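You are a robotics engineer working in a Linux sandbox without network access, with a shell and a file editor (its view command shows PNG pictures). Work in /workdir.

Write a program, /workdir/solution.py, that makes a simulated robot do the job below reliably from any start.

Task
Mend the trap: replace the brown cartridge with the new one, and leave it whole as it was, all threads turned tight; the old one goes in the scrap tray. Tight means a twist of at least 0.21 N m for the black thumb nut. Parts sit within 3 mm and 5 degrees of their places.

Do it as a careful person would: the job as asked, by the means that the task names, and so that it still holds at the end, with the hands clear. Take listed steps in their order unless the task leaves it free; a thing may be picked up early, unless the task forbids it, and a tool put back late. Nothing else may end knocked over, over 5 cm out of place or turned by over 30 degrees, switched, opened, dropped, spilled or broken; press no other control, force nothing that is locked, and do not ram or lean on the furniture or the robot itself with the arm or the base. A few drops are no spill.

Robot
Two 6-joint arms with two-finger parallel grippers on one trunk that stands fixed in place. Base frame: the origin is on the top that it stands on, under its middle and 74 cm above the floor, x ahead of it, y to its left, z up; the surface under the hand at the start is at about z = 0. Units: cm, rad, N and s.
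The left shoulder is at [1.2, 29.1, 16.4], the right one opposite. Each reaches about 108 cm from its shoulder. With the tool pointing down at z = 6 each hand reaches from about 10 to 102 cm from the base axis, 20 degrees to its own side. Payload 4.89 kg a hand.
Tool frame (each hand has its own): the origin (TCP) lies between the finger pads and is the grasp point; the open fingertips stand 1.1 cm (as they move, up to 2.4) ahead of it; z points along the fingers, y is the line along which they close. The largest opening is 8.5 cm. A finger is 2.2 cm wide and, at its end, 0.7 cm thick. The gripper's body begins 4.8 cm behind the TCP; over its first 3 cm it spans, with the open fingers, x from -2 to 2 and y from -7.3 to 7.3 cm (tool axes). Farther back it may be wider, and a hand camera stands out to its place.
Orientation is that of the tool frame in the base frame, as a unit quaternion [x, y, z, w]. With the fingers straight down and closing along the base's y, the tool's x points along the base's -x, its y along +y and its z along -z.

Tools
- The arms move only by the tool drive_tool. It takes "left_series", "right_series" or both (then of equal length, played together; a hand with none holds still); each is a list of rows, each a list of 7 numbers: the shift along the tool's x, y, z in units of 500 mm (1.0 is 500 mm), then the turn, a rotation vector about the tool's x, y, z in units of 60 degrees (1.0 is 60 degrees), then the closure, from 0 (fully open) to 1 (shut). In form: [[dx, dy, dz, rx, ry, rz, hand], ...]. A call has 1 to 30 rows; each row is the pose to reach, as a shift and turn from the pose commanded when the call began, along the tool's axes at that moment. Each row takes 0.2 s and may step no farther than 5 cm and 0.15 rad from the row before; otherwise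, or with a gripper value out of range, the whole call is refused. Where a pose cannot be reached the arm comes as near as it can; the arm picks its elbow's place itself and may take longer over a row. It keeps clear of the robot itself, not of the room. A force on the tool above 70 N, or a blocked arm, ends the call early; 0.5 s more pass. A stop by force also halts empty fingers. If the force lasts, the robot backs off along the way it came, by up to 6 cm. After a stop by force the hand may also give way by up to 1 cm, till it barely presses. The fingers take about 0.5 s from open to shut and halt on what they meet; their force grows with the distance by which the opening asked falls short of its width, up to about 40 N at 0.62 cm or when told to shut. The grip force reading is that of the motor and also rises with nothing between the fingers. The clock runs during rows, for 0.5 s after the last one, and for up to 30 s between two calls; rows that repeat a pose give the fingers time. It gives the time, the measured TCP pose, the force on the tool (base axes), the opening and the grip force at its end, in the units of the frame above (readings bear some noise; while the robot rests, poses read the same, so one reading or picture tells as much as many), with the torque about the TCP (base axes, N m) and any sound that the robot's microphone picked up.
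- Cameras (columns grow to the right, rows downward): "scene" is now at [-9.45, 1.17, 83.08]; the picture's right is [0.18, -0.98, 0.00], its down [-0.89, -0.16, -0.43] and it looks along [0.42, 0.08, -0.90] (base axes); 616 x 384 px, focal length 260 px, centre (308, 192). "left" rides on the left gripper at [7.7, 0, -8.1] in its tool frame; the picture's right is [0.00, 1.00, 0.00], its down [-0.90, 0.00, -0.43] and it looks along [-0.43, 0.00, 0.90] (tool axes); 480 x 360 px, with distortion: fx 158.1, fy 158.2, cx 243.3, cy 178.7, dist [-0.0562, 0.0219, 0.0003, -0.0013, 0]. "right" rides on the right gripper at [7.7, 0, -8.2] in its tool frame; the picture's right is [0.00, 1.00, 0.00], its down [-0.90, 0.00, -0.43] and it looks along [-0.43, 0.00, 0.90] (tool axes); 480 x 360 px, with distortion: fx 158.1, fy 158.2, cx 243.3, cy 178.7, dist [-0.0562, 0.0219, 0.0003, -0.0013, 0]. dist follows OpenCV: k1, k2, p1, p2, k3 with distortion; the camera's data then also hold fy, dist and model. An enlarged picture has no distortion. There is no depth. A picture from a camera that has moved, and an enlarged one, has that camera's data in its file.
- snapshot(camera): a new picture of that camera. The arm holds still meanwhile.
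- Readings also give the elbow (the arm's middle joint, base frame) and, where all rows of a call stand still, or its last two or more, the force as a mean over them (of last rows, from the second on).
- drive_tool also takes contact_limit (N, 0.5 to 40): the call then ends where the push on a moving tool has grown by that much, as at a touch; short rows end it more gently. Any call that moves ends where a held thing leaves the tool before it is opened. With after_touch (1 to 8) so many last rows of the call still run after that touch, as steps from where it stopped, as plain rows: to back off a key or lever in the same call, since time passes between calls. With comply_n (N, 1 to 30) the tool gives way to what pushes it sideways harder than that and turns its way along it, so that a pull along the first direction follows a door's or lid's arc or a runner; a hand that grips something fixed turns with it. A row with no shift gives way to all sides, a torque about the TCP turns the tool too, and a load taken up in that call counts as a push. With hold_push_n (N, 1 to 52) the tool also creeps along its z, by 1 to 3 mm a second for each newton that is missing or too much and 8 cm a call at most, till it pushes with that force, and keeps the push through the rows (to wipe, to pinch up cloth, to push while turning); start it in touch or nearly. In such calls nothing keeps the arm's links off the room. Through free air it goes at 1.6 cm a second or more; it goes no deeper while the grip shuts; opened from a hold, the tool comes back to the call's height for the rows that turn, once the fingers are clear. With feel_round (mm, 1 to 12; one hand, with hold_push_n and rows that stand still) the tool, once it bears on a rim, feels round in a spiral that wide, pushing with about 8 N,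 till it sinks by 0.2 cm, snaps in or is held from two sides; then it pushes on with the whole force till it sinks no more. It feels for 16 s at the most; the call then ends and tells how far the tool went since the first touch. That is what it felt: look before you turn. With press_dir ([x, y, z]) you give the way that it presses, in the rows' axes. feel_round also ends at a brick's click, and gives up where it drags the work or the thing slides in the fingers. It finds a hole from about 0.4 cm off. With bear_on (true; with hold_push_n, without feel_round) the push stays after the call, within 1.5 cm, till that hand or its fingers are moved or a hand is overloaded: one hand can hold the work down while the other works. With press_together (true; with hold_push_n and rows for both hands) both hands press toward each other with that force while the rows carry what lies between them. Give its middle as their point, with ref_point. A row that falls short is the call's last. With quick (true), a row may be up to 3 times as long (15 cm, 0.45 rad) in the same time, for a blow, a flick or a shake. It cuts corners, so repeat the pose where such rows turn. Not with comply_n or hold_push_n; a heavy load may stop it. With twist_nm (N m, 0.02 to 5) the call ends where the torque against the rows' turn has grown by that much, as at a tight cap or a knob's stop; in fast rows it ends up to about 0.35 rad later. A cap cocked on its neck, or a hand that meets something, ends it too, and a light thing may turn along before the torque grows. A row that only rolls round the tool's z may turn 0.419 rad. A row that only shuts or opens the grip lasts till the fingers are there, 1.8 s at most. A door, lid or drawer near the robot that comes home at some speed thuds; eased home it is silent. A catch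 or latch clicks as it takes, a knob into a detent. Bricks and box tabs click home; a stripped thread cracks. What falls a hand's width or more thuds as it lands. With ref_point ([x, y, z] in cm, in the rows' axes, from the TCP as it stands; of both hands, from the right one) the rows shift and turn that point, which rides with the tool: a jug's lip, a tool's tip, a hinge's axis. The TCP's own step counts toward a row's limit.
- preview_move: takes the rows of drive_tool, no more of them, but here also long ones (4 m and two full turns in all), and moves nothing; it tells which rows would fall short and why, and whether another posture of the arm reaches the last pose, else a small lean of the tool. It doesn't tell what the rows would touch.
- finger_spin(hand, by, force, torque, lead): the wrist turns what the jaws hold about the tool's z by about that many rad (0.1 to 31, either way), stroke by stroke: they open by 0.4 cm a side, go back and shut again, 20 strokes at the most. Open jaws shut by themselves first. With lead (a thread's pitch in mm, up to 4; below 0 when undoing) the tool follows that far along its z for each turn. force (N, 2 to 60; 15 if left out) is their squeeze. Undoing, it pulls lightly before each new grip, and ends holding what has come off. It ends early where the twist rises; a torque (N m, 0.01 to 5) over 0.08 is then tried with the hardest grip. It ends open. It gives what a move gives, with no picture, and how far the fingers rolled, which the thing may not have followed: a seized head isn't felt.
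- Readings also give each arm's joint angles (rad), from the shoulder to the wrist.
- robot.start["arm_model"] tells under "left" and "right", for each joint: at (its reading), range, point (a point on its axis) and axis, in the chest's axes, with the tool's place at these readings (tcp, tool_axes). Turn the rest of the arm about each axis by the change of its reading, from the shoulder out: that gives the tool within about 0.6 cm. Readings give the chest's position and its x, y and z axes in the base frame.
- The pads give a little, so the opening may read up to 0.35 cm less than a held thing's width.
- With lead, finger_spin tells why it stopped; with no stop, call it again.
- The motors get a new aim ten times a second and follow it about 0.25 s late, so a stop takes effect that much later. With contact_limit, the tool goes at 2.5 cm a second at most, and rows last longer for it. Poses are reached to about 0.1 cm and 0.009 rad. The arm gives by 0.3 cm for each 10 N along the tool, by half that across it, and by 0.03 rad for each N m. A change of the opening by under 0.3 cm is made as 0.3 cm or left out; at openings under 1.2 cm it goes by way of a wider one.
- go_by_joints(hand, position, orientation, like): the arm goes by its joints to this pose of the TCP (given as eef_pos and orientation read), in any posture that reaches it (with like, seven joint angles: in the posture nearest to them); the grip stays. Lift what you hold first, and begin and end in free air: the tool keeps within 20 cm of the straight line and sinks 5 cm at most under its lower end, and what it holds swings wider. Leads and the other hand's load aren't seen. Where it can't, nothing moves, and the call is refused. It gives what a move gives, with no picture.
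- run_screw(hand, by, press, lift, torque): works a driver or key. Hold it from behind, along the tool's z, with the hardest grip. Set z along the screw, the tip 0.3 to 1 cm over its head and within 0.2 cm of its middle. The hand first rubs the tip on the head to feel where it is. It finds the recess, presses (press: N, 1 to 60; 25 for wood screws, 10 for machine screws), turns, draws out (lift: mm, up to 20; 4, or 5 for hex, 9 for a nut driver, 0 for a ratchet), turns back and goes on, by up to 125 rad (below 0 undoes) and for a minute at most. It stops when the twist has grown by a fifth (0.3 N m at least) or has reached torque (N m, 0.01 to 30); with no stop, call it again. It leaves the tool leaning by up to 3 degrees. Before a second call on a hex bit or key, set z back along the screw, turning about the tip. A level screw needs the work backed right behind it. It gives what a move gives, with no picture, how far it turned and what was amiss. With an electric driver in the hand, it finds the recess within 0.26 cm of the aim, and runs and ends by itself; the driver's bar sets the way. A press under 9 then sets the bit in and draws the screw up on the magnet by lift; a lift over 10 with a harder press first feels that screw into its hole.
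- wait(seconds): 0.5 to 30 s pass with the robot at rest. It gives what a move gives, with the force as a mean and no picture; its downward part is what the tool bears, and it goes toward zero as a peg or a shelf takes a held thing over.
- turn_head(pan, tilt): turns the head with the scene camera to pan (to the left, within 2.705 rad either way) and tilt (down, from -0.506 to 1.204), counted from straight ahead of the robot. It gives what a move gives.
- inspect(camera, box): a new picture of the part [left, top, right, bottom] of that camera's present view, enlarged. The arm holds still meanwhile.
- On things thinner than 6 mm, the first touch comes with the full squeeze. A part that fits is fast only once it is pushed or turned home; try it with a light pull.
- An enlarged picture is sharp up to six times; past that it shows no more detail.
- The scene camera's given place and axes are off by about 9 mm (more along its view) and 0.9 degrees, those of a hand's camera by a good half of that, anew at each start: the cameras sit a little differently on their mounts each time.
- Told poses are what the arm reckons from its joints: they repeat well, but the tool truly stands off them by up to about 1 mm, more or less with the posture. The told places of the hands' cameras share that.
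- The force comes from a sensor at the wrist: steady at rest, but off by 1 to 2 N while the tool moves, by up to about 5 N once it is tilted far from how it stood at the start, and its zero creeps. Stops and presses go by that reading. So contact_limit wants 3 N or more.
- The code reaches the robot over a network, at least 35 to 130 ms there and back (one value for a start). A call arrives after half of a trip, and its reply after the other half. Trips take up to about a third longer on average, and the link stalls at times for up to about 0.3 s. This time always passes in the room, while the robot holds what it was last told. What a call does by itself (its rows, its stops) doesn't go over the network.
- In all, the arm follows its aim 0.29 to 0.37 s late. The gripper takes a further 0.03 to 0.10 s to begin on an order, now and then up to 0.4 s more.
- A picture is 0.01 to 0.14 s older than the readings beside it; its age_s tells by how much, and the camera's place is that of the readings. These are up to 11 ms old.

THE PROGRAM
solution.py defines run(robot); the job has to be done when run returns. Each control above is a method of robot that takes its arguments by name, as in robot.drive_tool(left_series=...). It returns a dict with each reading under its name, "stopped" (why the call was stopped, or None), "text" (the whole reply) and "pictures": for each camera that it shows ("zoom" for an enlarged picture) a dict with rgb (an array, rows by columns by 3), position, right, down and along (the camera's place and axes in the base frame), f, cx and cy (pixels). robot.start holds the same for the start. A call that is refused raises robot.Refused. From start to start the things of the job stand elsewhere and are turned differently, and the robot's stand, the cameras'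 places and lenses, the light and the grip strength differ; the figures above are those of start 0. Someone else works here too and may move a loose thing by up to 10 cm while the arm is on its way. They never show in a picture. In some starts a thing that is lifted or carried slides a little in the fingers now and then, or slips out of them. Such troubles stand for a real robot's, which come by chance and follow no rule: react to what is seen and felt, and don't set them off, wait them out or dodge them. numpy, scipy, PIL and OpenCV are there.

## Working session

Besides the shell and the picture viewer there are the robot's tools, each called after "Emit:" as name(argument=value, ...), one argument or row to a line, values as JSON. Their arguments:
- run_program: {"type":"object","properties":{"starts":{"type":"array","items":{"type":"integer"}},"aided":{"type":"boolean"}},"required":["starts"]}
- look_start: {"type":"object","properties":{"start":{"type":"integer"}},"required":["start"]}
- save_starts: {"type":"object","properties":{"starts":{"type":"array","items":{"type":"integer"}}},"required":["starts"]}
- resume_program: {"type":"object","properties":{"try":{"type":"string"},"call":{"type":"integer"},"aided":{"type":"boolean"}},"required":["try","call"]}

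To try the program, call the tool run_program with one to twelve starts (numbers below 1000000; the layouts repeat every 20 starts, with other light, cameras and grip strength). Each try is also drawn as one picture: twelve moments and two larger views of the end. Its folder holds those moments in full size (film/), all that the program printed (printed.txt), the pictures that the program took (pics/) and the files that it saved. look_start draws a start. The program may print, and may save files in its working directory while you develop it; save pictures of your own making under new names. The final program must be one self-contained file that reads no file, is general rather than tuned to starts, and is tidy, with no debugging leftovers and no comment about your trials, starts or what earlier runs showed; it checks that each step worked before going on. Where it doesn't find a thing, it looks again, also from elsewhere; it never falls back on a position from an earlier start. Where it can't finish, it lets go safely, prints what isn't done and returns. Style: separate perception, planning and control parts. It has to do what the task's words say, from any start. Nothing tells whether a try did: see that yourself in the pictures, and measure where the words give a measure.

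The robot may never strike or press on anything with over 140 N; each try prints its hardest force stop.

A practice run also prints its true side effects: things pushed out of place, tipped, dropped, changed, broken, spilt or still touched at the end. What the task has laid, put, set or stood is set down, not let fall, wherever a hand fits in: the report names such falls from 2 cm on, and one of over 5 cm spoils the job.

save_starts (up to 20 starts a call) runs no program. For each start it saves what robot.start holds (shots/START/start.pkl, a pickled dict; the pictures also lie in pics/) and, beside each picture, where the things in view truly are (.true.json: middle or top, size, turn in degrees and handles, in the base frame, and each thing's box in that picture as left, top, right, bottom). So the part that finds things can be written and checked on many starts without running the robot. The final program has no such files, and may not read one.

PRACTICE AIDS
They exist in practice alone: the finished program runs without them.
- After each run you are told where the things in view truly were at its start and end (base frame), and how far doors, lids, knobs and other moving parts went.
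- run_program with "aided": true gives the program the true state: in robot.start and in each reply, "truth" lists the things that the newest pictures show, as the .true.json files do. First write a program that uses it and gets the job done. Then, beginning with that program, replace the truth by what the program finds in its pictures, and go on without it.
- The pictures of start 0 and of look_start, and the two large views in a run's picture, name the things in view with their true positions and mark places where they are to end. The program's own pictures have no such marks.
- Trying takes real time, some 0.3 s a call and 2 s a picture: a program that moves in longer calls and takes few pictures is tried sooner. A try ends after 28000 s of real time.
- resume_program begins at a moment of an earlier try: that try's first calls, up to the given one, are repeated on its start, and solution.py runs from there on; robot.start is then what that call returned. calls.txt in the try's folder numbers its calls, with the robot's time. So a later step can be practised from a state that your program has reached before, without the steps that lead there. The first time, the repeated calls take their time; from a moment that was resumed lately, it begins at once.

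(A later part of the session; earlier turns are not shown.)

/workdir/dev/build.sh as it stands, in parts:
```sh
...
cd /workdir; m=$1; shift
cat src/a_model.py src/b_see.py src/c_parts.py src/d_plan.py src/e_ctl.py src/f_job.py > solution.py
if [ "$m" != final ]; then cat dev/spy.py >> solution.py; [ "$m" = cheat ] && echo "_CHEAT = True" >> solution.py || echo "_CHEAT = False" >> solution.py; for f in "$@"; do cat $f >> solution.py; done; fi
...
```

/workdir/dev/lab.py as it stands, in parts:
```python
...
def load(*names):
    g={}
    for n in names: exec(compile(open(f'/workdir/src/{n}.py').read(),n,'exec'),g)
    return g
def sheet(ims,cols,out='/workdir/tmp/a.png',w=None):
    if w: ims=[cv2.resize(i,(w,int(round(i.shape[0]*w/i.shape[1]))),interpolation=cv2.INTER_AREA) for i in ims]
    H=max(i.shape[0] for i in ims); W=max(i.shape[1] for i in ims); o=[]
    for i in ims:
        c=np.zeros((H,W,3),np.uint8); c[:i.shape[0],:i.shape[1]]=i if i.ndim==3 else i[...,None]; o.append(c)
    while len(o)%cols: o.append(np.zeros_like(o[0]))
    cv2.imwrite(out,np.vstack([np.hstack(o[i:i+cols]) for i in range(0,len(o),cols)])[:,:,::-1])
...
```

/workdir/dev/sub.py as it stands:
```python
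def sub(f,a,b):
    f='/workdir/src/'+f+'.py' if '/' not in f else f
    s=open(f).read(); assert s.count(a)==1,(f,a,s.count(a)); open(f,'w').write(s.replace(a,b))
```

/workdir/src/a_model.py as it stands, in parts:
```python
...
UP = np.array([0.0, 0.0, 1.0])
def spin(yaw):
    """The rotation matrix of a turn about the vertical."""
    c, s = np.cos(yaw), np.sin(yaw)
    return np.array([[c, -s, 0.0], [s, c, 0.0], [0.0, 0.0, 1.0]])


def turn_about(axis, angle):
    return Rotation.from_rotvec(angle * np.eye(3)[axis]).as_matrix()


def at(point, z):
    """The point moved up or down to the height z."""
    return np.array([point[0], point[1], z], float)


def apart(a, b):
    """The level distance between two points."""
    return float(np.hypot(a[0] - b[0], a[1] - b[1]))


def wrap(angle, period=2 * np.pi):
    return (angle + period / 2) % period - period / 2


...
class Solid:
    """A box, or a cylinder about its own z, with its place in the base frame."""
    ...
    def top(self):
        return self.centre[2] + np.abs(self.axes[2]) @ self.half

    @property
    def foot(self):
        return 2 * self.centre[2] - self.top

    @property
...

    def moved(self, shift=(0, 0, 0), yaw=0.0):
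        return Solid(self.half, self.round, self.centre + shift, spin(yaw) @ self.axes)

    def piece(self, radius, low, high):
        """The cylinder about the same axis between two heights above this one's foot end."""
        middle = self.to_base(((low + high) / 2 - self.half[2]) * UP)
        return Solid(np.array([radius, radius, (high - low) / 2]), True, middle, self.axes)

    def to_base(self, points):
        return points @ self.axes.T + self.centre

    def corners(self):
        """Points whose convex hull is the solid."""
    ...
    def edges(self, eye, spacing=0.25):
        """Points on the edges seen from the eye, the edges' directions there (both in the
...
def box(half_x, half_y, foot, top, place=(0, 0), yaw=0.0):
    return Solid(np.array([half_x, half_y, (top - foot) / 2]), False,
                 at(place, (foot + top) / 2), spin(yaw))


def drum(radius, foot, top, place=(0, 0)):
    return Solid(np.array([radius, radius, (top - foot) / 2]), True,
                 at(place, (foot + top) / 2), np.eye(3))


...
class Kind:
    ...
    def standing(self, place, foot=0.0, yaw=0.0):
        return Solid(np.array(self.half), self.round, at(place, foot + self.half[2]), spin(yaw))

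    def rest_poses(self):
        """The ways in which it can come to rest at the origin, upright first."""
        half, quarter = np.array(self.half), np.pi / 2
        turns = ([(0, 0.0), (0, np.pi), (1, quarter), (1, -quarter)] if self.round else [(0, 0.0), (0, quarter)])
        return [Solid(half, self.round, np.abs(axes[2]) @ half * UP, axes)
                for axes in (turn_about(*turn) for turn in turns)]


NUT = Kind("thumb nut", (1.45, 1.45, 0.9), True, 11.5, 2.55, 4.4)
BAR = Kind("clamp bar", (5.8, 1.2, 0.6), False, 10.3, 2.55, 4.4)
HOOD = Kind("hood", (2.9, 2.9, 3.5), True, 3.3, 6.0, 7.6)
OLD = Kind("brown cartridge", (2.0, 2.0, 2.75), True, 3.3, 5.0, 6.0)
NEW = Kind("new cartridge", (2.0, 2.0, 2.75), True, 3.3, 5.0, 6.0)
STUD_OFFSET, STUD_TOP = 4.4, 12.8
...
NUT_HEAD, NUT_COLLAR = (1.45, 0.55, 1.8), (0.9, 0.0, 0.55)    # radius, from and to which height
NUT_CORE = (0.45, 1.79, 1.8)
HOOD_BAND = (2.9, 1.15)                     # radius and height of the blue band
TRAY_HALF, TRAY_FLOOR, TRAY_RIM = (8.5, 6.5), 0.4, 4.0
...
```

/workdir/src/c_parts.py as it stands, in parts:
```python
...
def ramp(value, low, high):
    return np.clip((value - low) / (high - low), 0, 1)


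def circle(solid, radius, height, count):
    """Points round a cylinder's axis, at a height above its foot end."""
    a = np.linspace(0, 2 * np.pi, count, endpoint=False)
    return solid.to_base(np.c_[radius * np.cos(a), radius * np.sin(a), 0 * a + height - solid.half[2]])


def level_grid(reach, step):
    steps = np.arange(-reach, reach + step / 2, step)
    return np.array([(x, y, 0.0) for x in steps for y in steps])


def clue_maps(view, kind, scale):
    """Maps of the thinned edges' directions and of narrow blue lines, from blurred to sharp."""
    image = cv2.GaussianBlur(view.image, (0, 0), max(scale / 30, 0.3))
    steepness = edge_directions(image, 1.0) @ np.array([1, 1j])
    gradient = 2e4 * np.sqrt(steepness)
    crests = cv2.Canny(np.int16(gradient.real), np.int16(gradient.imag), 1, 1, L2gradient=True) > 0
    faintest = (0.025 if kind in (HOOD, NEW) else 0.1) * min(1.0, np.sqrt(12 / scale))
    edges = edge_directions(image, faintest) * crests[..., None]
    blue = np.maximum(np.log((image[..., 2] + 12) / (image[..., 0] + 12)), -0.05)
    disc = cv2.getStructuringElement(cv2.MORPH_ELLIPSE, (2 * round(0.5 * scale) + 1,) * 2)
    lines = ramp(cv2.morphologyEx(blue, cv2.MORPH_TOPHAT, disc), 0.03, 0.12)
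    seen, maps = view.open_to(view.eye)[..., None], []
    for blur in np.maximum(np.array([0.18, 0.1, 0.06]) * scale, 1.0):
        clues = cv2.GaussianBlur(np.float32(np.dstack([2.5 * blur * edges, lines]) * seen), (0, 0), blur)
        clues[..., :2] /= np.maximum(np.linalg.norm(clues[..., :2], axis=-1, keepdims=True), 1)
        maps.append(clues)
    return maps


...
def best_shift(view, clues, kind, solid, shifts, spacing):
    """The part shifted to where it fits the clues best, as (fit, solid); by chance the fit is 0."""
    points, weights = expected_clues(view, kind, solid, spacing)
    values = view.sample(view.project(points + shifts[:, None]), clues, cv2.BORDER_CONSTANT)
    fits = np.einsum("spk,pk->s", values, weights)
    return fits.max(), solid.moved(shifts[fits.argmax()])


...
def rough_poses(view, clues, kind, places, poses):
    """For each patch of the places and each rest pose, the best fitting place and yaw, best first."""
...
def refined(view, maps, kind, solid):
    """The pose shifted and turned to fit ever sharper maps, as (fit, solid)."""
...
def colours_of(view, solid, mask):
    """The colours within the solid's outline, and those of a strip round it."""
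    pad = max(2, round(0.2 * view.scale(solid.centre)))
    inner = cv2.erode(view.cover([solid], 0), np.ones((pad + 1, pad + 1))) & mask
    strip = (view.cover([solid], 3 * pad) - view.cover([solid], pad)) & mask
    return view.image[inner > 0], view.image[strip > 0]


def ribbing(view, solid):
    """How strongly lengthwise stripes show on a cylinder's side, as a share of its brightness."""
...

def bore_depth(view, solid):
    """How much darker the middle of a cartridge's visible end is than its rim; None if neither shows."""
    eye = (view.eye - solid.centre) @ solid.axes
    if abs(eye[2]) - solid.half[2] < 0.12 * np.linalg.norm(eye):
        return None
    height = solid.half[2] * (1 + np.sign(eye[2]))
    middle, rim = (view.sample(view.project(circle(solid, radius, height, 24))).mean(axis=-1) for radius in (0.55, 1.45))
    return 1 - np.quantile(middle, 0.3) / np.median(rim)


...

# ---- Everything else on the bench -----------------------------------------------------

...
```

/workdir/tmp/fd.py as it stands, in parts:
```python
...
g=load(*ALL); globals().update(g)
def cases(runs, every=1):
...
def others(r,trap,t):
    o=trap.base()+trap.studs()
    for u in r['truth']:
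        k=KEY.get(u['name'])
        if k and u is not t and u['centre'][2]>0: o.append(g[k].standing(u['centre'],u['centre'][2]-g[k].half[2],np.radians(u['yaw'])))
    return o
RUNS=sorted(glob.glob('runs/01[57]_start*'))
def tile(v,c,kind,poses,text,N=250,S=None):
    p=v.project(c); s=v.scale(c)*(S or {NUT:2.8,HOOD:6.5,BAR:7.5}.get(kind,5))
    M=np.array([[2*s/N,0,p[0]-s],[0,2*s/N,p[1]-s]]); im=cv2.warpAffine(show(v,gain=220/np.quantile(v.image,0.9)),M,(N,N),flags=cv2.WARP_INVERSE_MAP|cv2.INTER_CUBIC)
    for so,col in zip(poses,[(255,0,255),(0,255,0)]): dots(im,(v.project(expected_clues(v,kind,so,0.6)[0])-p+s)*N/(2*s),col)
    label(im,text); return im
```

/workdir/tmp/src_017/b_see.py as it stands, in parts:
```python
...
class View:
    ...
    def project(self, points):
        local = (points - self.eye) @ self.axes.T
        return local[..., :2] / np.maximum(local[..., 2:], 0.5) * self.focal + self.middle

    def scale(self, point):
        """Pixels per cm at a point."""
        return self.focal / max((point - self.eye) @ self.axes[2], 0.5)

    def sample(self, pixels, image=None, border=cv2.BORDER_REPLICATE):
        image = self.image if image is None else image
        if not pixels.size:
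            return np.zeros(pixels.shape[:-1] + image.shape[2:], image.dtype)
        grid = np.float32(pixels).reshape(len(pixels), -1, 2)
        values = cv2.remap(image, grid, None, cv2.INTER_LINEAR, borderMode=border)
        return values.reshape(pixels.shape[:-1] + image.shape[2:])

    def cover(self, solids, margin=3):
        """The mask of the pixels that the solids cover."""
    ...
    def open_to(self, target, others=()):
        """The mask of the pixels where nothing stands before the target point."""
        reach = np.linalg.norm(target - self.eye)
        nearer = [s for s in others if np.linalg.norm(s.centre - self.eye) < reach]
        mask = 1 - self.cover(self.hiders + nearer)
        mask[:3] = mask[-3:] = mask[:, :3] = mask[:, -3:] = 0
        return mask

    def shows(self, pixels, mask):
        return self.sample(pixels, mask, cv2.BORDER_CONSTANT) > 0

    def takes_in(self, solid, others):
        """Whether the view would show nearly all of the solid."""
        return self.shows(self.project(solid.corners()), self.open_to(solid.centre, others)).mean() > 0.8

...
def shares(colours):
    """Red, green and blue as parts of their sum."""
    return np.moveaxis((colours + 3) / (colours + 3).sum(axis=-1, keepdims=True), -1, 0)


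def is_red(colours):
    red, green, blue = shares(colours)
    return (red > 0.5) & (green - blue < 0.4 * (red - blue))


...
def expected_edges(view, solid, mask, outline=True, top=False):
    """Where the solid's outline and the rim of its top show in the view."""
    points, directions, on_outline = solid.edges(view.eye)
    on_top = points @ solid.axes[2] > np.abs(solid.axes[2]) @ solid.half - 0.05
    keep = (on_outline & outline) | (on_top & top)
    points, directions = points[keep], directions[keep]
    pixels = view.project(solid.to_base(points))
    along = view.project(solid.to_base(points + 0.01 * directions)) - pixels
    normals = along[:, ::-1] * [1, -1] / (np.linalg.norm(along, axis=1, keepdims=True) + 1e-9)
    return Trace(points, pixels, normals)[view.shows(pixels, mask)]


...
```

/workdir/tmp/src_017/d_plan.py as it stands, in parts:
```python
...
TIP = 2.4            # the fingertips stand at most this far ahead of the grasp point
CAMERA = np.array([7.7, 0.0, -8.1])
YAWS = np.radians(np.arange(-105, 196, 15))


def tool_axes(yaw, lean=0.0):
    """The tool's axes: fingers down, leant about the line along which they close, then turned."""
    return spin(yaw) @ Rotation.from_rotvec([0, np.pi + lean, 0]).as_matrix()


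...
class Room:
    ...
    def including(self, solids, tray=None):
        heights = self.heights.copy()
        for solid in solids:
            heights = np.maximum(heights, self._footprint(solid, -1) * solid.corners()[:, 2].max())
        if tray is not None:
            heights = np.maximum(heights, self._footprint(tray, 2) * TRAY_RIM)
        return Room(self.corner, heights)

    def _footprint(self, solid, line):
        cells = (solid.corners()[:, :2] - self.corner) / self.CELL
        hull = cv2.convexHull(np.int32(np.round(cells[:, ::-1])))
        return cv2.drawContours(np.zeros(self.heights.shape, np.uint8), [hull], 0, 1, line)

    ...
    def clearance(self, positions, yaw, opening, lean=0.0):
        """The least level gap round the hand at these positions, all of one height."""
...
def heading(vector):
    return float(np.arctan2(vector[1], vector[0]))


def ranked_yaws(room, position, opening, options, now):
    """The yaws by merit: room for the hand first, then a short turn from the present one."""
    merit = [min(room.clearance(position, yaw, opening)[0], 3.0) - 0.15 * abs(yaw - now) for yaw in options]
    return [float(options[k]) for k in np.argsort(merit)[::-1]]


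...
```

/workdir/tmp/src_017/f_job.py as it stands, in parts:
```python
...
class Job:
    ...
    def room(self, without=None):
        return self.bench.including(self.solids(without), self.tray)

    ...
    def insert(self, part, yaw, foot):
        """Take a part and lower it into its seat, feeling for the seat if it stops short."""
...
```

View /workdir/tmp/a.png

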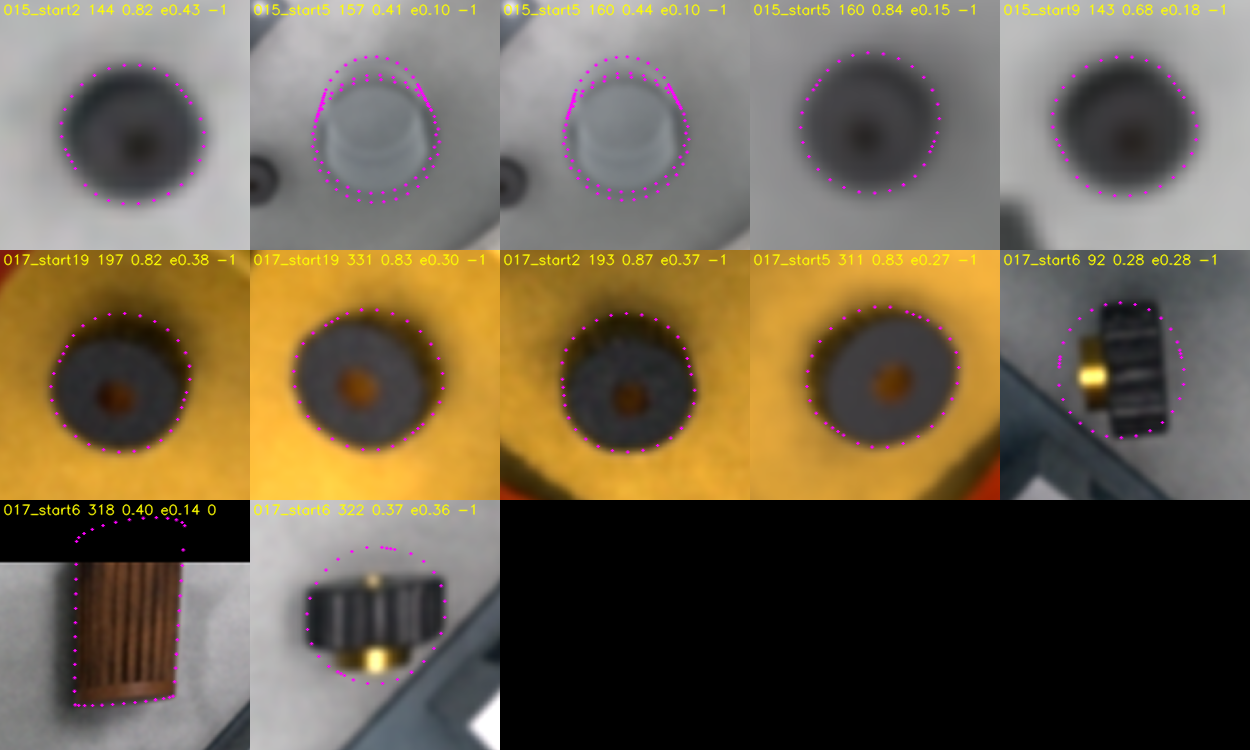

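```bash
cd /workdir && python3 - <<'E'
import sys; sys.path.insert(0,'dev')
from sub import sub
sub('c_parts','''    image = cv2.GaussianBlur(view.image, (0, 0), max(scale / 30, 0.3))
''','''    image = cv2.GaussianBlur(view.image, (0, 0), max(scale / 30, 0.3))
    if kind is NUT:     # its bright ribs would drown its outline
        image = cv2.morphologyEx(image, cv2.MORPH_OPEN, disc(0.2 * scale))
''')
sub('c_parts','''    disc = cv2.getStructuringElement(cv2.MORPH_ELLIPSE, (2 * round(0.5 * scale) + 1,) * 2)
    lines = ramp(cv2.morphologyEx(blue, cv2.MORPH_TOPHAT, disc), 0.03, 0.12)
''','''    lines = ramp(cv2.morphologyEx(blue, cv2.MORPH_TOPHAT, disc(0.5 * scale)), 0.03, 0.12)
''')
sub('c_parts','''def clue_maps(''','''def disc(radius):
    return cv2.getStructuringElement(cv2.MORPH_ELLIPSE, (2 * round(radius) + 1,) * 2)


def clue_maps(''')
s=open('src/c_parts.py').read()
a=s.index('def bore_depth'); b=s.index('# ---- Everything else on the bench')
s=s[:a]+'''def bore_agrees(view, clues, solid):
    """How well the end of a cartridge that shows agrees with its pose: only the foot has a bore."""
    eye = (view.eye - solid.centre) @ solid.axes
    if abs(eye[2]) - solid.half[2] < 0.12 * np.linalg.norm(eye):
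        return 0.5
    height = solid.half[2] * (1 + np.sign(eye[2]))
    fit, _ = best_shift(view, clues, NEW, solid.piece(BORE, height - 0.01, height), level_grid(0.3, 0.1), 0.25)
    global _b; _b=fit
    return ramp(fit, 0.2, 0.45) if eye[2] < 0 else ramp(fit, 0.45, 0.2)


def brass_agrees(view, solid):
    """How well the brass in the picture agrees with a nut's pose: its collar is brass, its top black."""
    collar = view.cover([solid.piece(*NUT_COLLAR)], 0) > 0
    top = np.zeros_like(collar)
    if (view.eye - solid.centre) @ solid.axes[:, 2] > solid.half[2]:
        collar &= view.cover([solid.piece(*NUT_HEAD)], 0) == 0
        top = view.cover([solid.piece(0.95, 1.79, 1.8)], 0) > view.cover([solid.piece(0.5, 1.79, 1.8)], 0)
    red, _, blue = shares(view.image[collar | top])
    brass = ramp(red - blue, 0.06, 0.16)
    return np.where(collar[collar | top], brass, 1 - brass).sum() / max(len(brass), 1)


def likeness(view, clues, kind, solid, mask):
    """How far, from 0 to 1, the colours and marks in the picture are those of a part in this pose."""
    inside, around = colours_of(view, solid.piece(*NUT_HEAD) if kind is NUT else solid, mask)
    if min(len(inside), len(around)) < 20:
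        return 0.0
    red, _, blue = np.quantile(shares(inside), 0.5, axis=1)
    brightness = np.median(inside.mean(axis=1)) / np.median(around.mean(axis=1))
    if kind is BAR:
        return ramp(is_red(inside).mean() - is_red(around).mean(), 0.3, 0.7)
    if kind is OLD:
        return ramp(red - blue, 0.08, 0.15) * ramp(brightness, 0.95, 0.75)
    if kind is NUT:
        black = np.ptp(shares(inside), axis=0) < 0.12
        return ramp(brightness, 0.9, 0.7) * ramp(black.mean(), 0.1, 0.3) * (0.5 + 0.5 * brass_agrees(view, solid))
    if kind is HOOD:
        return ramp(brightness, 0.5, 0.7) * ramp(brightness, 1.7, 1.35)
    return (ramp(abs(red - blue), 0.16, 0.1) * ramp(brightness, 0.55, 0.8)
            * (0.5 + 0.5 * ramp(ribbing(view, solid), 0.005, 0.02)) * (0.8 + 0.2 * bore_agrees(view, clues, solid)))


def find_parts(view, kind, places, others=(), poses=None):
    """The sightings of parts of a kind that rest on these places, as (merit, solid), best first."""
    places = places[view.shows(view.project(places + kind.half[2] * UP), view.open_to(view.eye))]
    if not len(places):
        return []
    maps = clue_maps(view, kind, view.scale(np.median(places, axis=0) + kind.half[2] * UP))
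    sightings = []
    for guess in rough_poses(view, maps[0], kind, places, poses or kind.rest_poses())[:24]:
        fit, solid = refined(view, maps, kind, guess)
        if fit > 0.3:
            merit = fit * likeness(view, maps[1], kind, solid, view.open_to(solid.centre, others))
            sightings.append((merit * (1.0 if solid.upright else 0.9), solid))
    return sorted(sightings, key=lambda sighting: -sighting[0])


'''+s[b:]
open('src/c_parts.py','w').write(s)
sub('a_model',"NUT_CORE = (0.45, 1.79, 1.8)\n","BORE = 0.9                                  # radius of the hole in a cartridge's foot\n")
E
cat > tmp/f1.py <<'E'
exec(open('tmp/fd.py').read())
import collections
S=collections.defaultdict(list); t0=time.time(); ims=[]; B=[]
for d,r,trap,kind,t,c in cases(RUNS,2):
    v=r['view'](); so=kind.standing(c,c[2]-kind.half[2],np.radians(t['yaw'])); O=others(r,trap,t)
    if not v.takes_in(so,O): continue
    Q=find_parts(v,kind,at(c,t['foot_top_z'][0])+level_grid(1.8,0.3)+0.1*np.array([1,1,0]),O)+[(0,so)]*2
    m,s=Q[0]; ok=(t['tilt']==90)==s.lying and (kind is OLD or s.upright==(t['tilt']==0)); e=apart(s.centre,c)
    S[(kind.name[:3],t['tilt'],'near' if r['pos'][2]<15 else 'far')].append((m,e,ok,Q[1][0]/max(m,.01)))
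    if kind is NEW: g['_b']=-1; bore_agrees(v,clue_maps(v,kind,v.scale(c))[1],s); B.append((t['tilt'],d[9:],round(float(g['_b']),2),round(heading(s.axes[:,2]),1) if t['tilt'] else 0))
    if kind is BAR and r['pos'][2]<15: print('bar',np.round((s.centre-c)@s.axes,2),round(np.degrees(wrap(heading(s.axes[:,0])-np.radians(t['yaw']),np.pi)),1))
    if e>0.9 or m<0.42 or not ok: ims.append(tile(v,c,kind,[s],f"{d[5:]} {r['n']} {m:.2f} e{e:.2f} {s.axes[2,2]:.0f}"))
print(time.time()-t0,len(ims)); sheet(ims[:20],5); q=lambda x,p=[0,.5,1]:np.round(np.quantile(x,p),2)
for k in sorted(S):
    a=np.array(S[k],float); print(*k,f'{int(a[:,2].sum())}/{len(a)}','m',q(a[:,0],[0,.1,.5]),'e',q(a[:,1],[.5,.9,1]),'2nd',q(a[:,3],[.5,1]))
print(q([b[2] for b in B if not b[0]]))
for d in sorted({b[1] for b in B if b[0]}): print(d,[b[2:] for b in B if b[1]==d and b[0] and b[2]>-1])
E
python3 tmp/f1.py
```

```text
bar [0.22 0.01 0.  ] 0.0
bar [-0.08  0.05  0.  ] 0.0
bar [0.13 0.   0.  ] 0.0
bar [ 0.25 -0.08  0.  ] 0.0
bar [ 0.05 -0.02  0.  ] 0.0
bar [-0. -0.  0.] 0.0
68.07784819602966 3
bro 90 far 54/54 m [0.36 0.5  0.56] e [0.09 0.21 0.27] 2nd [1. 1.]
bro 90 near 6/6 m [0.61 0.63 0.66] e [0.04 0.12 0.18] 2nd [1. 1.]
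cla 0 far 18/18 m [0.6  0.72 0.78] e [0.09 0.18 0.23] 2nd [0.   0.85]
cla 0 near 6/6 m [0.74 0.74 0.76] e [0.11 0.24 0.26] 2nd [0. 0.]
hoo 0 far 11/11 m [0.41 0.44 0.52] e [0.1  0.16 0.16] 2nd [0.8 0.9]
hoo 0 near 7/7 m [0.73 0.74 0.76] e [0.06 0.09 0.1 ] 2nd [0.68 0.72]
hoo 90 far 30/30 m [0.57 0.69 0.78] e [0.32 0.63 0.83] 2nd [0.52 0.85]
hoo 90 near 4/4 m [0.69 0.72 0.83] e [0.24 0.41 0.45] 2nd [0.55 0.56]
hoo 180 far 11/11 m [0.65 0.68 0.8 ] e [0.06 0.1  0.11] 2nd [0.6  0.86]
hoo 180 near 1/1 m [0.98 0.98 0.98] e [0.03 0.03 0.03] 2nd [0.58 0.58]
new 0 far 21/21 m [0.66 0.7  0.75] e [0.06 0.19 0.25] 2nd [0.72 0.72]
new 0 near 10/10 m [0.65 0.71 0.81] e [0.06 0.08 0.11] 2nd [0.72 0.94]
new 90 far 39/39 m [0.43 0.5  0.55] e [0.22 0.36 0.41] 2nd [0.91 1.  ]
new 90 near 5/5 m [0.54 0.54 0.56] e [0.23 0.32 0.33] 2nd [0.81 0.81]
thu 0 far 102/102 m [0.58 0.67 0.79] e [0.12 0.18 0.35] 2nd [0.56 0.86]
thu 0 near 17/17 m [0.75 0.79 0.85] e [0.06 0.1  0.15] 2nd [0.46 0.56]
thu 90 far 12/12 m [0.37 0.47 0.56] e [0.23 0.44 0.46] 2nd [0.64 0.75]
thu 90 near 1/1 m [0.54 0.54 0.54] e [0.25 0.25 0.25] 2nd [0.55 0.55]
thu 180 far 4/4 m [0.7  0.71 0.74] e [0.06 0.06 0.06] 2nd [0.58 0.62]
[-0.04  0.02  0.35]
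start14 [(0.71, -0.8), (0.74, 2.3), (0.81, 2.3), (0.55, -0.8), (0.39, -0.8)]
start19 [(0.73, -0.8), (0.71, 2.3), (0.8, 2.3), (0.18, 2.3), (0.55, 2.3)]
start3 [(0.64, 1.5), (0.72, 1.5), (0.89, 1.6), (0.4, -1.6), (0.6, 1.5)]
start5 [(0.75, -0.8), (0.61, 2.4), (0.74, 2.4), (0.37, 2.4), (0.55, -0.8)]
start6 [(0.75, -0.8), (0.71, -0.8), (0.67, 2.4), (0.72, 2.3), (0.36, 2.4), (0.56, -0.8)]
```

View /workdir/tmp/a.png

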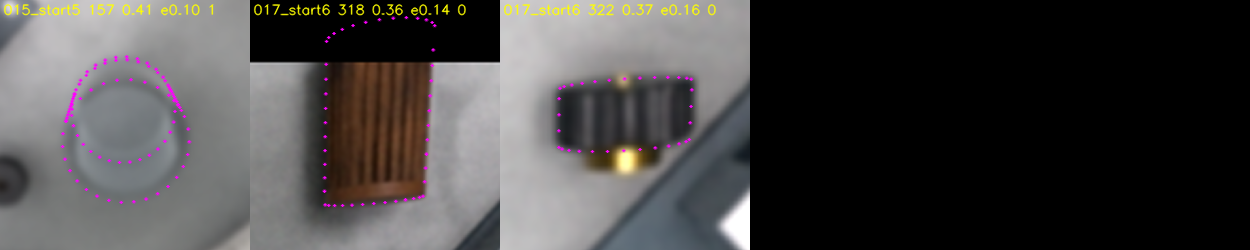

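```bash
cd /workdir && cat > tmp/f4.py <<'E'
exec(open('tmp/fd.py').read())
ims=[]
for d,r,trap,kind,t,c in cases(RUNS,1):
    if kind is not BAR or r['pos'][2]>15: continue
    v=r['view'](); so=kind.standing(c,c[2]-kind.half[2],np.radians(t['yaw'])); O=others(r,trap,t)
    m,s=find_parts(v,kind,at(c,t['foot_top_z'][0])+level_grid(1.5,0.3)+0.1*np.array([1,1,0]),O)[0]
    e=(s.centre-c)@np.array(r['axes']); print(d[5:],round(float(m),2),np.round(e[:2],2),end='; ')
    if len(ims)<3 and abs(e[0])>.15: ims.append(tile(v,c,kind,[s,so],f"{d[5:]} {m:.2f}",N=420,S=7.5))
sheet(ims,3)
E
python3 tmp/f4.py
```

```text
015_start10 0.78 [-0.12  0.05]; Traceback (most recent call last):
  File "/workdir/tmp/f4.py", line 6, in <module>
    m,s=find_parts(v,kind,at(c,t['foot_top_z'][0])+level_grid(1.5,0.3)+0.1*np.array([1,1,0]),O)[0]
        ~~~~~~~~~~~~~~~~~~~~~~~~~~~~~~~~~~~~~~~~~~~~~~~~~~~~~~~~~~~~~~~~~~~~~~~~~~~~~~~~~~~~~~~^^^
IndexError: list index out of range
```

View /workdir/tmp/a.png

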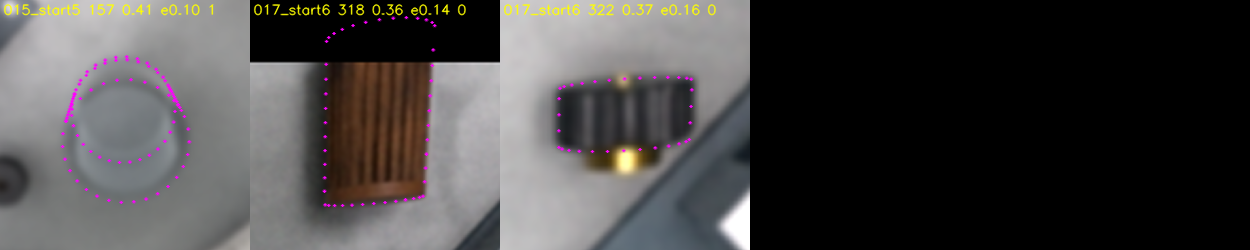

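```bash
cd /workdir && sed -i "s/r\['pos'\]\[2\]>15: continue/r['pos'][2]>15 or apart(c,r['pos'])>1.5: continue/" tmp/f4.py && python3 tmp/f4.py
```

```text
015_start10 0.78 [-0.12  0.05]; 015_start11 0.8 [-0.05  0.  ]; 015_start12 0.75 [-0.19 -0.08]; 015_start14 0.76 [-0.22  0.02]; 015_start15 0.75 [0.02 0.03]; 015_start17 0.78 [0.08 0.05]; 015_start3 0.74 [-0.1  -0.05]; 015_start6 0.76 [-0.07  0.03]; 015_start8 0.8 [-0.05  0.1 ]; 017_start1 0.79 [-0.12  0.01]; 017_start13 0.75 [-0.25 -0.07]; 017_start13 0.79 [-0.25 -0.04]; 017_start16 0.74 [-0.05 -0.03]; 017_start4 0.75 [ 0.01 -0.  ]; 017_start7 0.76 [-0.19 -0.03]; 
```

View /workdir/tmp/a.png

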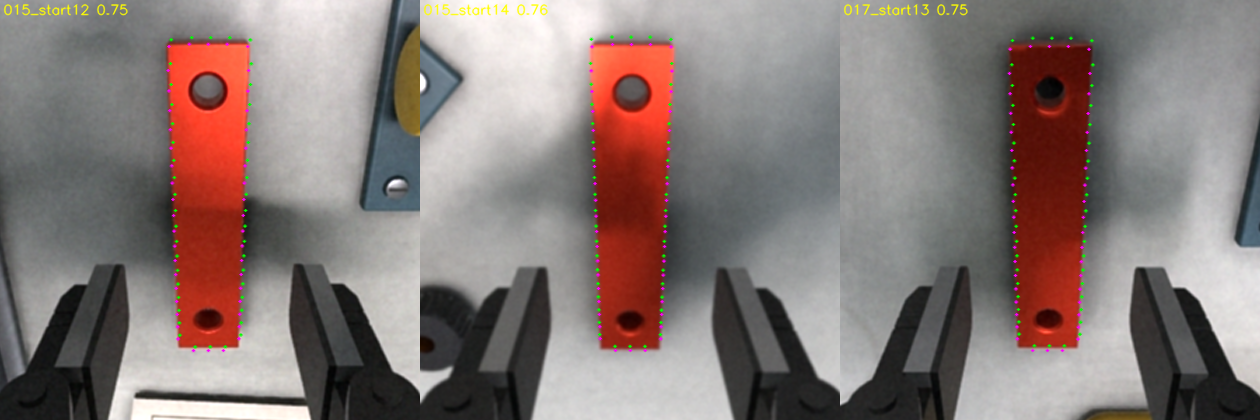

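```bash
cd /workdir && python3 - <<'E'
import sys; sys.path.insert(0,'dev')
from sub import sub
sub('c_parts','''    body = solid.piece(*NUT_HEAD) if kind is NUT else solid
    points, directions, on_outline = body.edges(view.eye, spacing * min(1, body.half[0] / 2.5))
    keep = on_outline | (kind in (NEW, HOOD))
    points, directions = body.to_base(points[keep]), directions[keep] @ body.axes.T
''','''    bodies, runs = [solid.piece(*NUT_HEAD) if kind is NUT else solid], []
    if kind is BAR and solid.upright:
        bodies += [drum(BAR_HOLE, solid.top - 0.01, solid.top, solid.to_base(np.array([x, 0, 0])))
                   for x in (-STUD_OFFSET, STUD_OFFSET)]
    for body in bodies:
        points, directions, on_outline = body.edges(view.eye, spacing * np.clip(body.half[0] / 2.5, 0.5, 1))
        keep = on_outline | (kind in (NEW, HOOD))
        runs.append((body.to_base(points[keep]), directions[keep] @ body.axes.T))
    points, directions = map(np.vstack, zip(*runs))
''')
sub('c_parts','''    fit, _ = best_shift(view, clues, NEW, solid.piece(BORE, height - 0.01, height), level_grid(0.3, 0.1), 0.25)
    global _b; _b=fit
    return ramp(fit, 0.2, 0.45) if eye[2] < 0 else ramp(fit, 0.45, 0.2)
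''','''    fit, mouth = best_shift(view, clues, NEW, solid.piece(BORE, height - 0.01, height), level_grid(0.3, 0.1), 0.25)
    within, beside = (view.sample(view.project(circle(mouth, radius, 0.0, 24))).mean(axis=-1)
                      for radius in (0.6 * BORE, 1.5 * BORE))
    bore = ramp(fit, 0.2, 0.5) * ramp(np.quantile(within, 0.3) / np.median(beside), 0.95, 0.85)
    global _b; _b=bore
    return bore if eye[2] < 0 else 1 - bore
''')
sub('a_model',"BORE = 0.9                                  # radius of the hole in a cartridge's foot\n","BORE, BAR_HOLE = 0.9, 0.5                   # radii of the holes in a cartridge's foot and in the bar\n")
E
python3 tmp/f4.py; echo; sed -i "s/^    v=r\['view'\](); so=kind/    if kind is not NEW: continue\n&/" tmp/f1.py; python3 tmp/f1.py
```

```text
015_start10 0.76 [-0.05  0.05]; 015_start11 0.81 [-0.03  0.  ]; 015_start12 0.78 [-0.03 -0.08]; 015_start14 0.78 [-0.12  0.01]; 015_start15 0.77 [0.04 0.03]; 015_start17 0.8 [0.08 0.05]; 015_start3 0.72 [-0.08 -0.07]; 015_start6 0.79 [-0.01  0.02]; 015_start8 0.78 [-0.04  0.07]; 017_start1 0.71 [-0.04  0.01]; 017_start13 0.71 [-0.08 -0.07]; 017_start13 0.76 [-0.1  -0.04]; 017_start16 0.77 [-0.05 -0.03]; 017_start4 0.78 [ 0.01 -0.  ]; 017_start7 0.72 [-0.07 -0.05]; 
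11.227864980697632 0Traceback (most recent call last):
  File "/workdir/tmp/f4.py", line 9, in <module>
    sheet(ims,3)
    ~~~~~^^^^^^^
  File "/workdir/dev/lab.py", line 12, in sheet
    H=max(i.shape[0] for i in ims); W=max(i.shape[1] for i in ims); o=[]
ValueError: max() iterable argument is empty
Traceback (most recent call last):
  File "/workdir/tmp/f1.py", line 14, in <module>
    print(time.time()-t0,len(ims)); sheet(ims[:20],5); q=lambda x,p=[0,.5,1]:np.round(np.quantile(x,p),2)
                                    ~~~~~^^^^^^^^^^^^
  File "/workdir/dev/lab.py", line 12, in sheet
    H=max(i.shape[0] for i in ims); W=max(i.shape[1] for i in ims); o=[]
ValueError: max() iterable argument is empty
```

```bash
cd /workdir && sed -i 's/^    if w: ims=/    if not ims: return\n&/' dev/lab.py && python3 tmp/f1.py && python3 - <<'E'
import sys; sys.path.insert(0,'dev')
from sub import sub
sub('c_parts','    global _b; _b=bore\n','')
# ---------- planning
sub('d_plan','''YAWS = np.radians(np.arange(-105, 196, 15))
''','''YAWS = np.radians(np.arange(-105, 196, 15))
LEANS = np.radians([-35.0, 55.0])    # a quarter turn apart; the first brings the camera down
''')
sub('d_plan','''CAMERA = np.array([7.7, 0.0, -8.1])
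''','')
sub('d_plan','''    return spin(yaw) @ Rotation.from_rotvec([0, np.pi + lean, 0]).as_matrix()''','''    return spin(yaw) @ turn_about(1, np.pi + lean)''')
sub('d_plan','''self._footprint(solid, -1) * solid.corners()[:, 2].max())''','''self._footprint(solid, -1) * solid.top)''')
s=open('src/d_plan.py').read()
a=s.index('def ranked_yaws')
s=s[:a]+'''def ranked_yaws(room, position, opening, options, now, former=None):
    """The yaws by merit: room for the hand first, then a short turn from the present one.
    The yaw of a former grip comes first if there is room for it, so that the part is not turned."""
    def merit(yaw):
        gap = min(room.clearance(position, yaw, opening)[0], 3.0)
        same = former is not None and abs(yaw - former) < 0.13 and gap > 0.5
        return gap - 0.15 * abs(yaw - now) + 4 * same
    return sorted(map(float, options), key=merit, reverse=True)


def resting_places(bench, supports, place, reach):
    """Points round a place on which a part may rest: on bare bench, or on top of a support."""
    points = level_grid(reach, 0.3)
    points = points[np.linalg.norm(points, axis=1) <= reach] + at(place, 0)
    free = np.ones(len(points), bool) if bench is None else bench.gap(points, 0.0) > -1.5
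    for support in supports:
        over = support.spans(points)
        points[over, 2], free = support.top, free | over
    return points[free]


def grasp_point(kind, solid):
    """Where to take a part from above."""
    hang = kind.hang if solid.upright else TIP + max(0.15, solid.centre[2] - solid.foot - 1.2)
    return at(solid.centre, solid.foot + hang)


def tipping_moves(solid, yaw):
    """How to give a cylinder a quarter turn toward upright: the (position, lean) at which to grip it
    and at which to set it down again, how far to lift it in between, and its pose afterwards."""
    ahead = spin(yaw)[:, 0]
    first, second = LEANS[::-1] if solid.axes[:, 2] @ ahead > 0.5 else LEANS
    turn = spin(yaw) @ turn_about(1, second - first) @ spin(-yaw)
    rising = turn.T @ UP
    height, new_height = solid.extent(UP), solid.extent(rising)
    # The fingertips point into the corner between the face that is down and the one that will be.
    tips = (0.15 + 1.1 * abs(np.sin(first)) - height) * UP + (0.15 + 1.1 * np.cos(first) - new_height) * rising
    along = tool_axes(yaw, first)[:, 2]
    offset = tips - (TIP + max(tips @ along - 1.2, 0)) * along
    tipped = Solid(solid.half, True, at(solid.centre, solid.foot + new_height), turn @ solid.axes)
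    lift = np.hypot(height, new_height) - min(height, new_height) + 1.2
    return (solid.centre + offset, first), (tipped.centre + turn @ offset, second), lift, tipped


def finger_room(kind, spot, yaw):
    """The piece of bench that a part and the open fingers take up when it is set down."""
    return box(kind.half[0] + 0.5, kind.opening / 2 + 2.0, 0.0, 1.0, spot, yaw)


def hand_poses(held, spot, yaw):
    """The (position, yaw, lean) that the hand goes through to leave a held part upright at a spot."""
    poses, solid = [(spot, yaw, 0.0)], held.moved(spot, yaw)
    while solid.round and not solid.upright:
        *moves, _, solid = tipping_moves(solid, yaw)
        poses += [(position, yaw, lean) for position, lean in moves]
    return poses


def parking_spots(room, booked, kind, held, near):
    """Poses (position, yaw) for setting a part down on bare bench that is not booked, the best first.
    held is the part's pose about the grasp point of a hand at yaw 0."""
    floor = room.including(booked)
    spots = level_grid(26.0, 1.0) + at(near, -held.foot)
    spots = spots[floor.gap(spots, 0.0) > kind.half[1] + 1.0]
    cost = np.linalg.norm(spots - near, axis=1) / 12
    ranked = []
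    for yaw in YAWS[1::3] if len(spots) else ():
        margins = [floor.gap(spots[:, None] + held.moved(yaw=yaw).corners(), 0.0).min(axis=1) - 0.5]
        margins += [room.clearance(spots * [1, 1, 0] + position, yaw, kind.opening, lean)
                    for position, _, lean in hand_poses(held, -held.foot * UP, yaw)]
        margin = np.min(margins, axis=0)
        ranked += [(price, spot, float(yaw)) for price, spot, room_left
                   in zip(cost - np.minimum(margin, 2.5), spots, margin) if room_left > 0.7]
    chosen = []
    for _, spot, yaw in sorted(ranked, key=lambda entry: entry[0]):
        if all(apart(spot, other) > 2.5 or abs(yaw - other_yaw) > 1 for other, other_yaw in chosen):
            chosen.append((spot, yaw))
            yield spot, yaw
'''
open('src/d_plan.py','w').write(s)
sub('a_model','''        return self.centre[2] + np.abs(self.axes[2]) @ self.half

    @property
    def foot(self):
        return 2 * self.centre[2] - self.top
''','''        return self.centre[2] + self.extent(UP)

    @property
    def foot(self):
        return self.centre[2] - self.extent(UP)
''')
sub('a_model','''    def moved(self, shift=(0, 0, 0), yaw=0.0):
''','''    def extent(self, direction):
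        """How far it reaches from its centre in a direction."""
        x, y, z = np.abs(direction @ self.axes) * self.half
        return (np.hypot(x, y) if self.round else x + y) + z

    def spans(self, points):
        """Which points lie over or under this level box."""
        return (np.abs((points - self.centre) @ self.axes)[..., :2] < self.half[:2]).all(axis=-1)

    def moved(self, shift=(0, 0, 0), yaw=0.0):
''')
sub('b_see','on_top = points @ solid.axes[2] > np.abs(solid.axes[2]) @ solid.half - 0.05','on_top = solid.to_base(points)[:, 2] > solid.top - 0.05')
E
python3 - <<'E'
import json,pickle,numpy as np
s=pickle.load(open('/workdir/shots/0/start.pkl','rb')); m=s['arm_model']['right']
tcp=np.array(m['tcp']); A=np.array(m['tool_axes']); print(m.keys(), A.round(2).tolist())
for j in m['joints'] if 'joints' in m else []: print(np.round((np.array(j['point'])-tcp),1), np.round(j['axis'],2), np.round(j['range'],2), round(j['at'],2))
E
```

```text
18.80960464477539 0
new 0 far 21/21 m [0.66 0.7  0.75] e [0.06 0.19 0.25] 2nd [0.72 0.72]
new 0 near 10/10 m [0.65 0.72 0.81] e [0.06 0.08 0.11] 2nd [0.72 0.89]
new 90 far 39/39 m [0.43 0.49 0.55] e [0.22 0.36 0.41] 2nd [0.94 1.  ]
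new 90 near 5/5 m [0.54 0.55 0.56] e [0.23 0.32 0.33] 2nd [0.81 0.82]
[0.   0.   0.48]
start14 [(0.0, 2.3), (1.0, 2.3), (1.0, 2.3), (0.44, 2.3), (0.0, 2.3)]
start19 [(0.54, -0.8), (1.0, 2.3), (1.0, 2.3), (0.0, 2.3), (1.0, 2.3)]
start3 [(0.59, 1.5), (0.89, 1.5), (1.0, 1.6), (0.0, 1.5), (1.0, 1.5)]
start5 [(1.0, -0.8), (1.0, 2.4), (0.94, 2.4), (0.08, -0.8), (1.0, -0.8)]
start6 [(1.0, -0.8), (0.0, 2.4), (0.76, 2.4), (0.0, -0.8), (0.0, -0.8), (1.0, -0.8)]
dict_keys(['at', 'range', 'point', 'axis', 'slides', 'tcp', 'tool_axes']) [[-1.0, 0.0, 0.0], [0.0, 1.0, 0.0], [-0.0, 0.0, -1.0]]
```

```bash
cd /workdir && python3 - <<'E'
import json,pickle,numpy as np
s=pickle.load(open('/workdir/shots/0/start.pkl','rb')); m=s['arm_model']['right']
tcp=np.array(m['tcp'])
for k in range(7): print(np.round((np.array(m['point'][k])-tcp),1), np.round(m['axis'][k],2), np.round(m['range'][k],2), round(m['at'][k],2))
E
grep -h "preview" runs/017_start{2,3,5,6}/log.txt | cut -c1-170 | head -5
```

```text
[-44.4 -17.4 -17.1] [0. 0. 1.] [-2.97  2.97] 0.09
[-45.7  -3.7 -17.1] [-0.09  1.    0.  ] [-1.66  1.95] -0.08
[-45.7  -3.7 -17.1] [0. 0. 0.] [0. 0.] 0.0
[-47.9 -17.   25.3] [-0.09  1.    0.  ] [0.03 2.86] 1.68
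[ -8.8 -13.5  24.2] [ 0.09 -1.    0.  ] [-1.15  4.76] 1.6
[-10.   -0.9  24.2] [-1.   -0.09  0.  ] [-2.97  2.97] 1.57
[ 0.   0.  14.2] [-0.  0. -1.] [-3.05  3.05] 0.09
  183 preview right hand would fall short: row 3, 4, 5, 6, 7, 8, 9, 10, 11, 12, 13, 14, 15, 16, 17, 18, 19 (row 3: the arm would meet the other arm; short by 3.9 cm
  184 preview right hand would fall short: row 3, 4, 5, 6, 7, 8, 9, 10, 11, 12, 13, 14, 15, 16, 17, 18, 19 (row 3: the arm would meet the other arm; short by 3.9 cm
  185 preview right hand would fall short: row 3, 4, 5, 6, 7, 8, 9, 10, 11, 12, 13, 14, 15, 16, 17, 18, 19 (row 3: the arm would meet the other arm; short by 3.9 cm
  246 preview right hand would fall short: row 6, 7 (row 6: the arm would meet the robot's body; short by 0.0 cm and 0.227 rad; no clear posture reaches the last po
```

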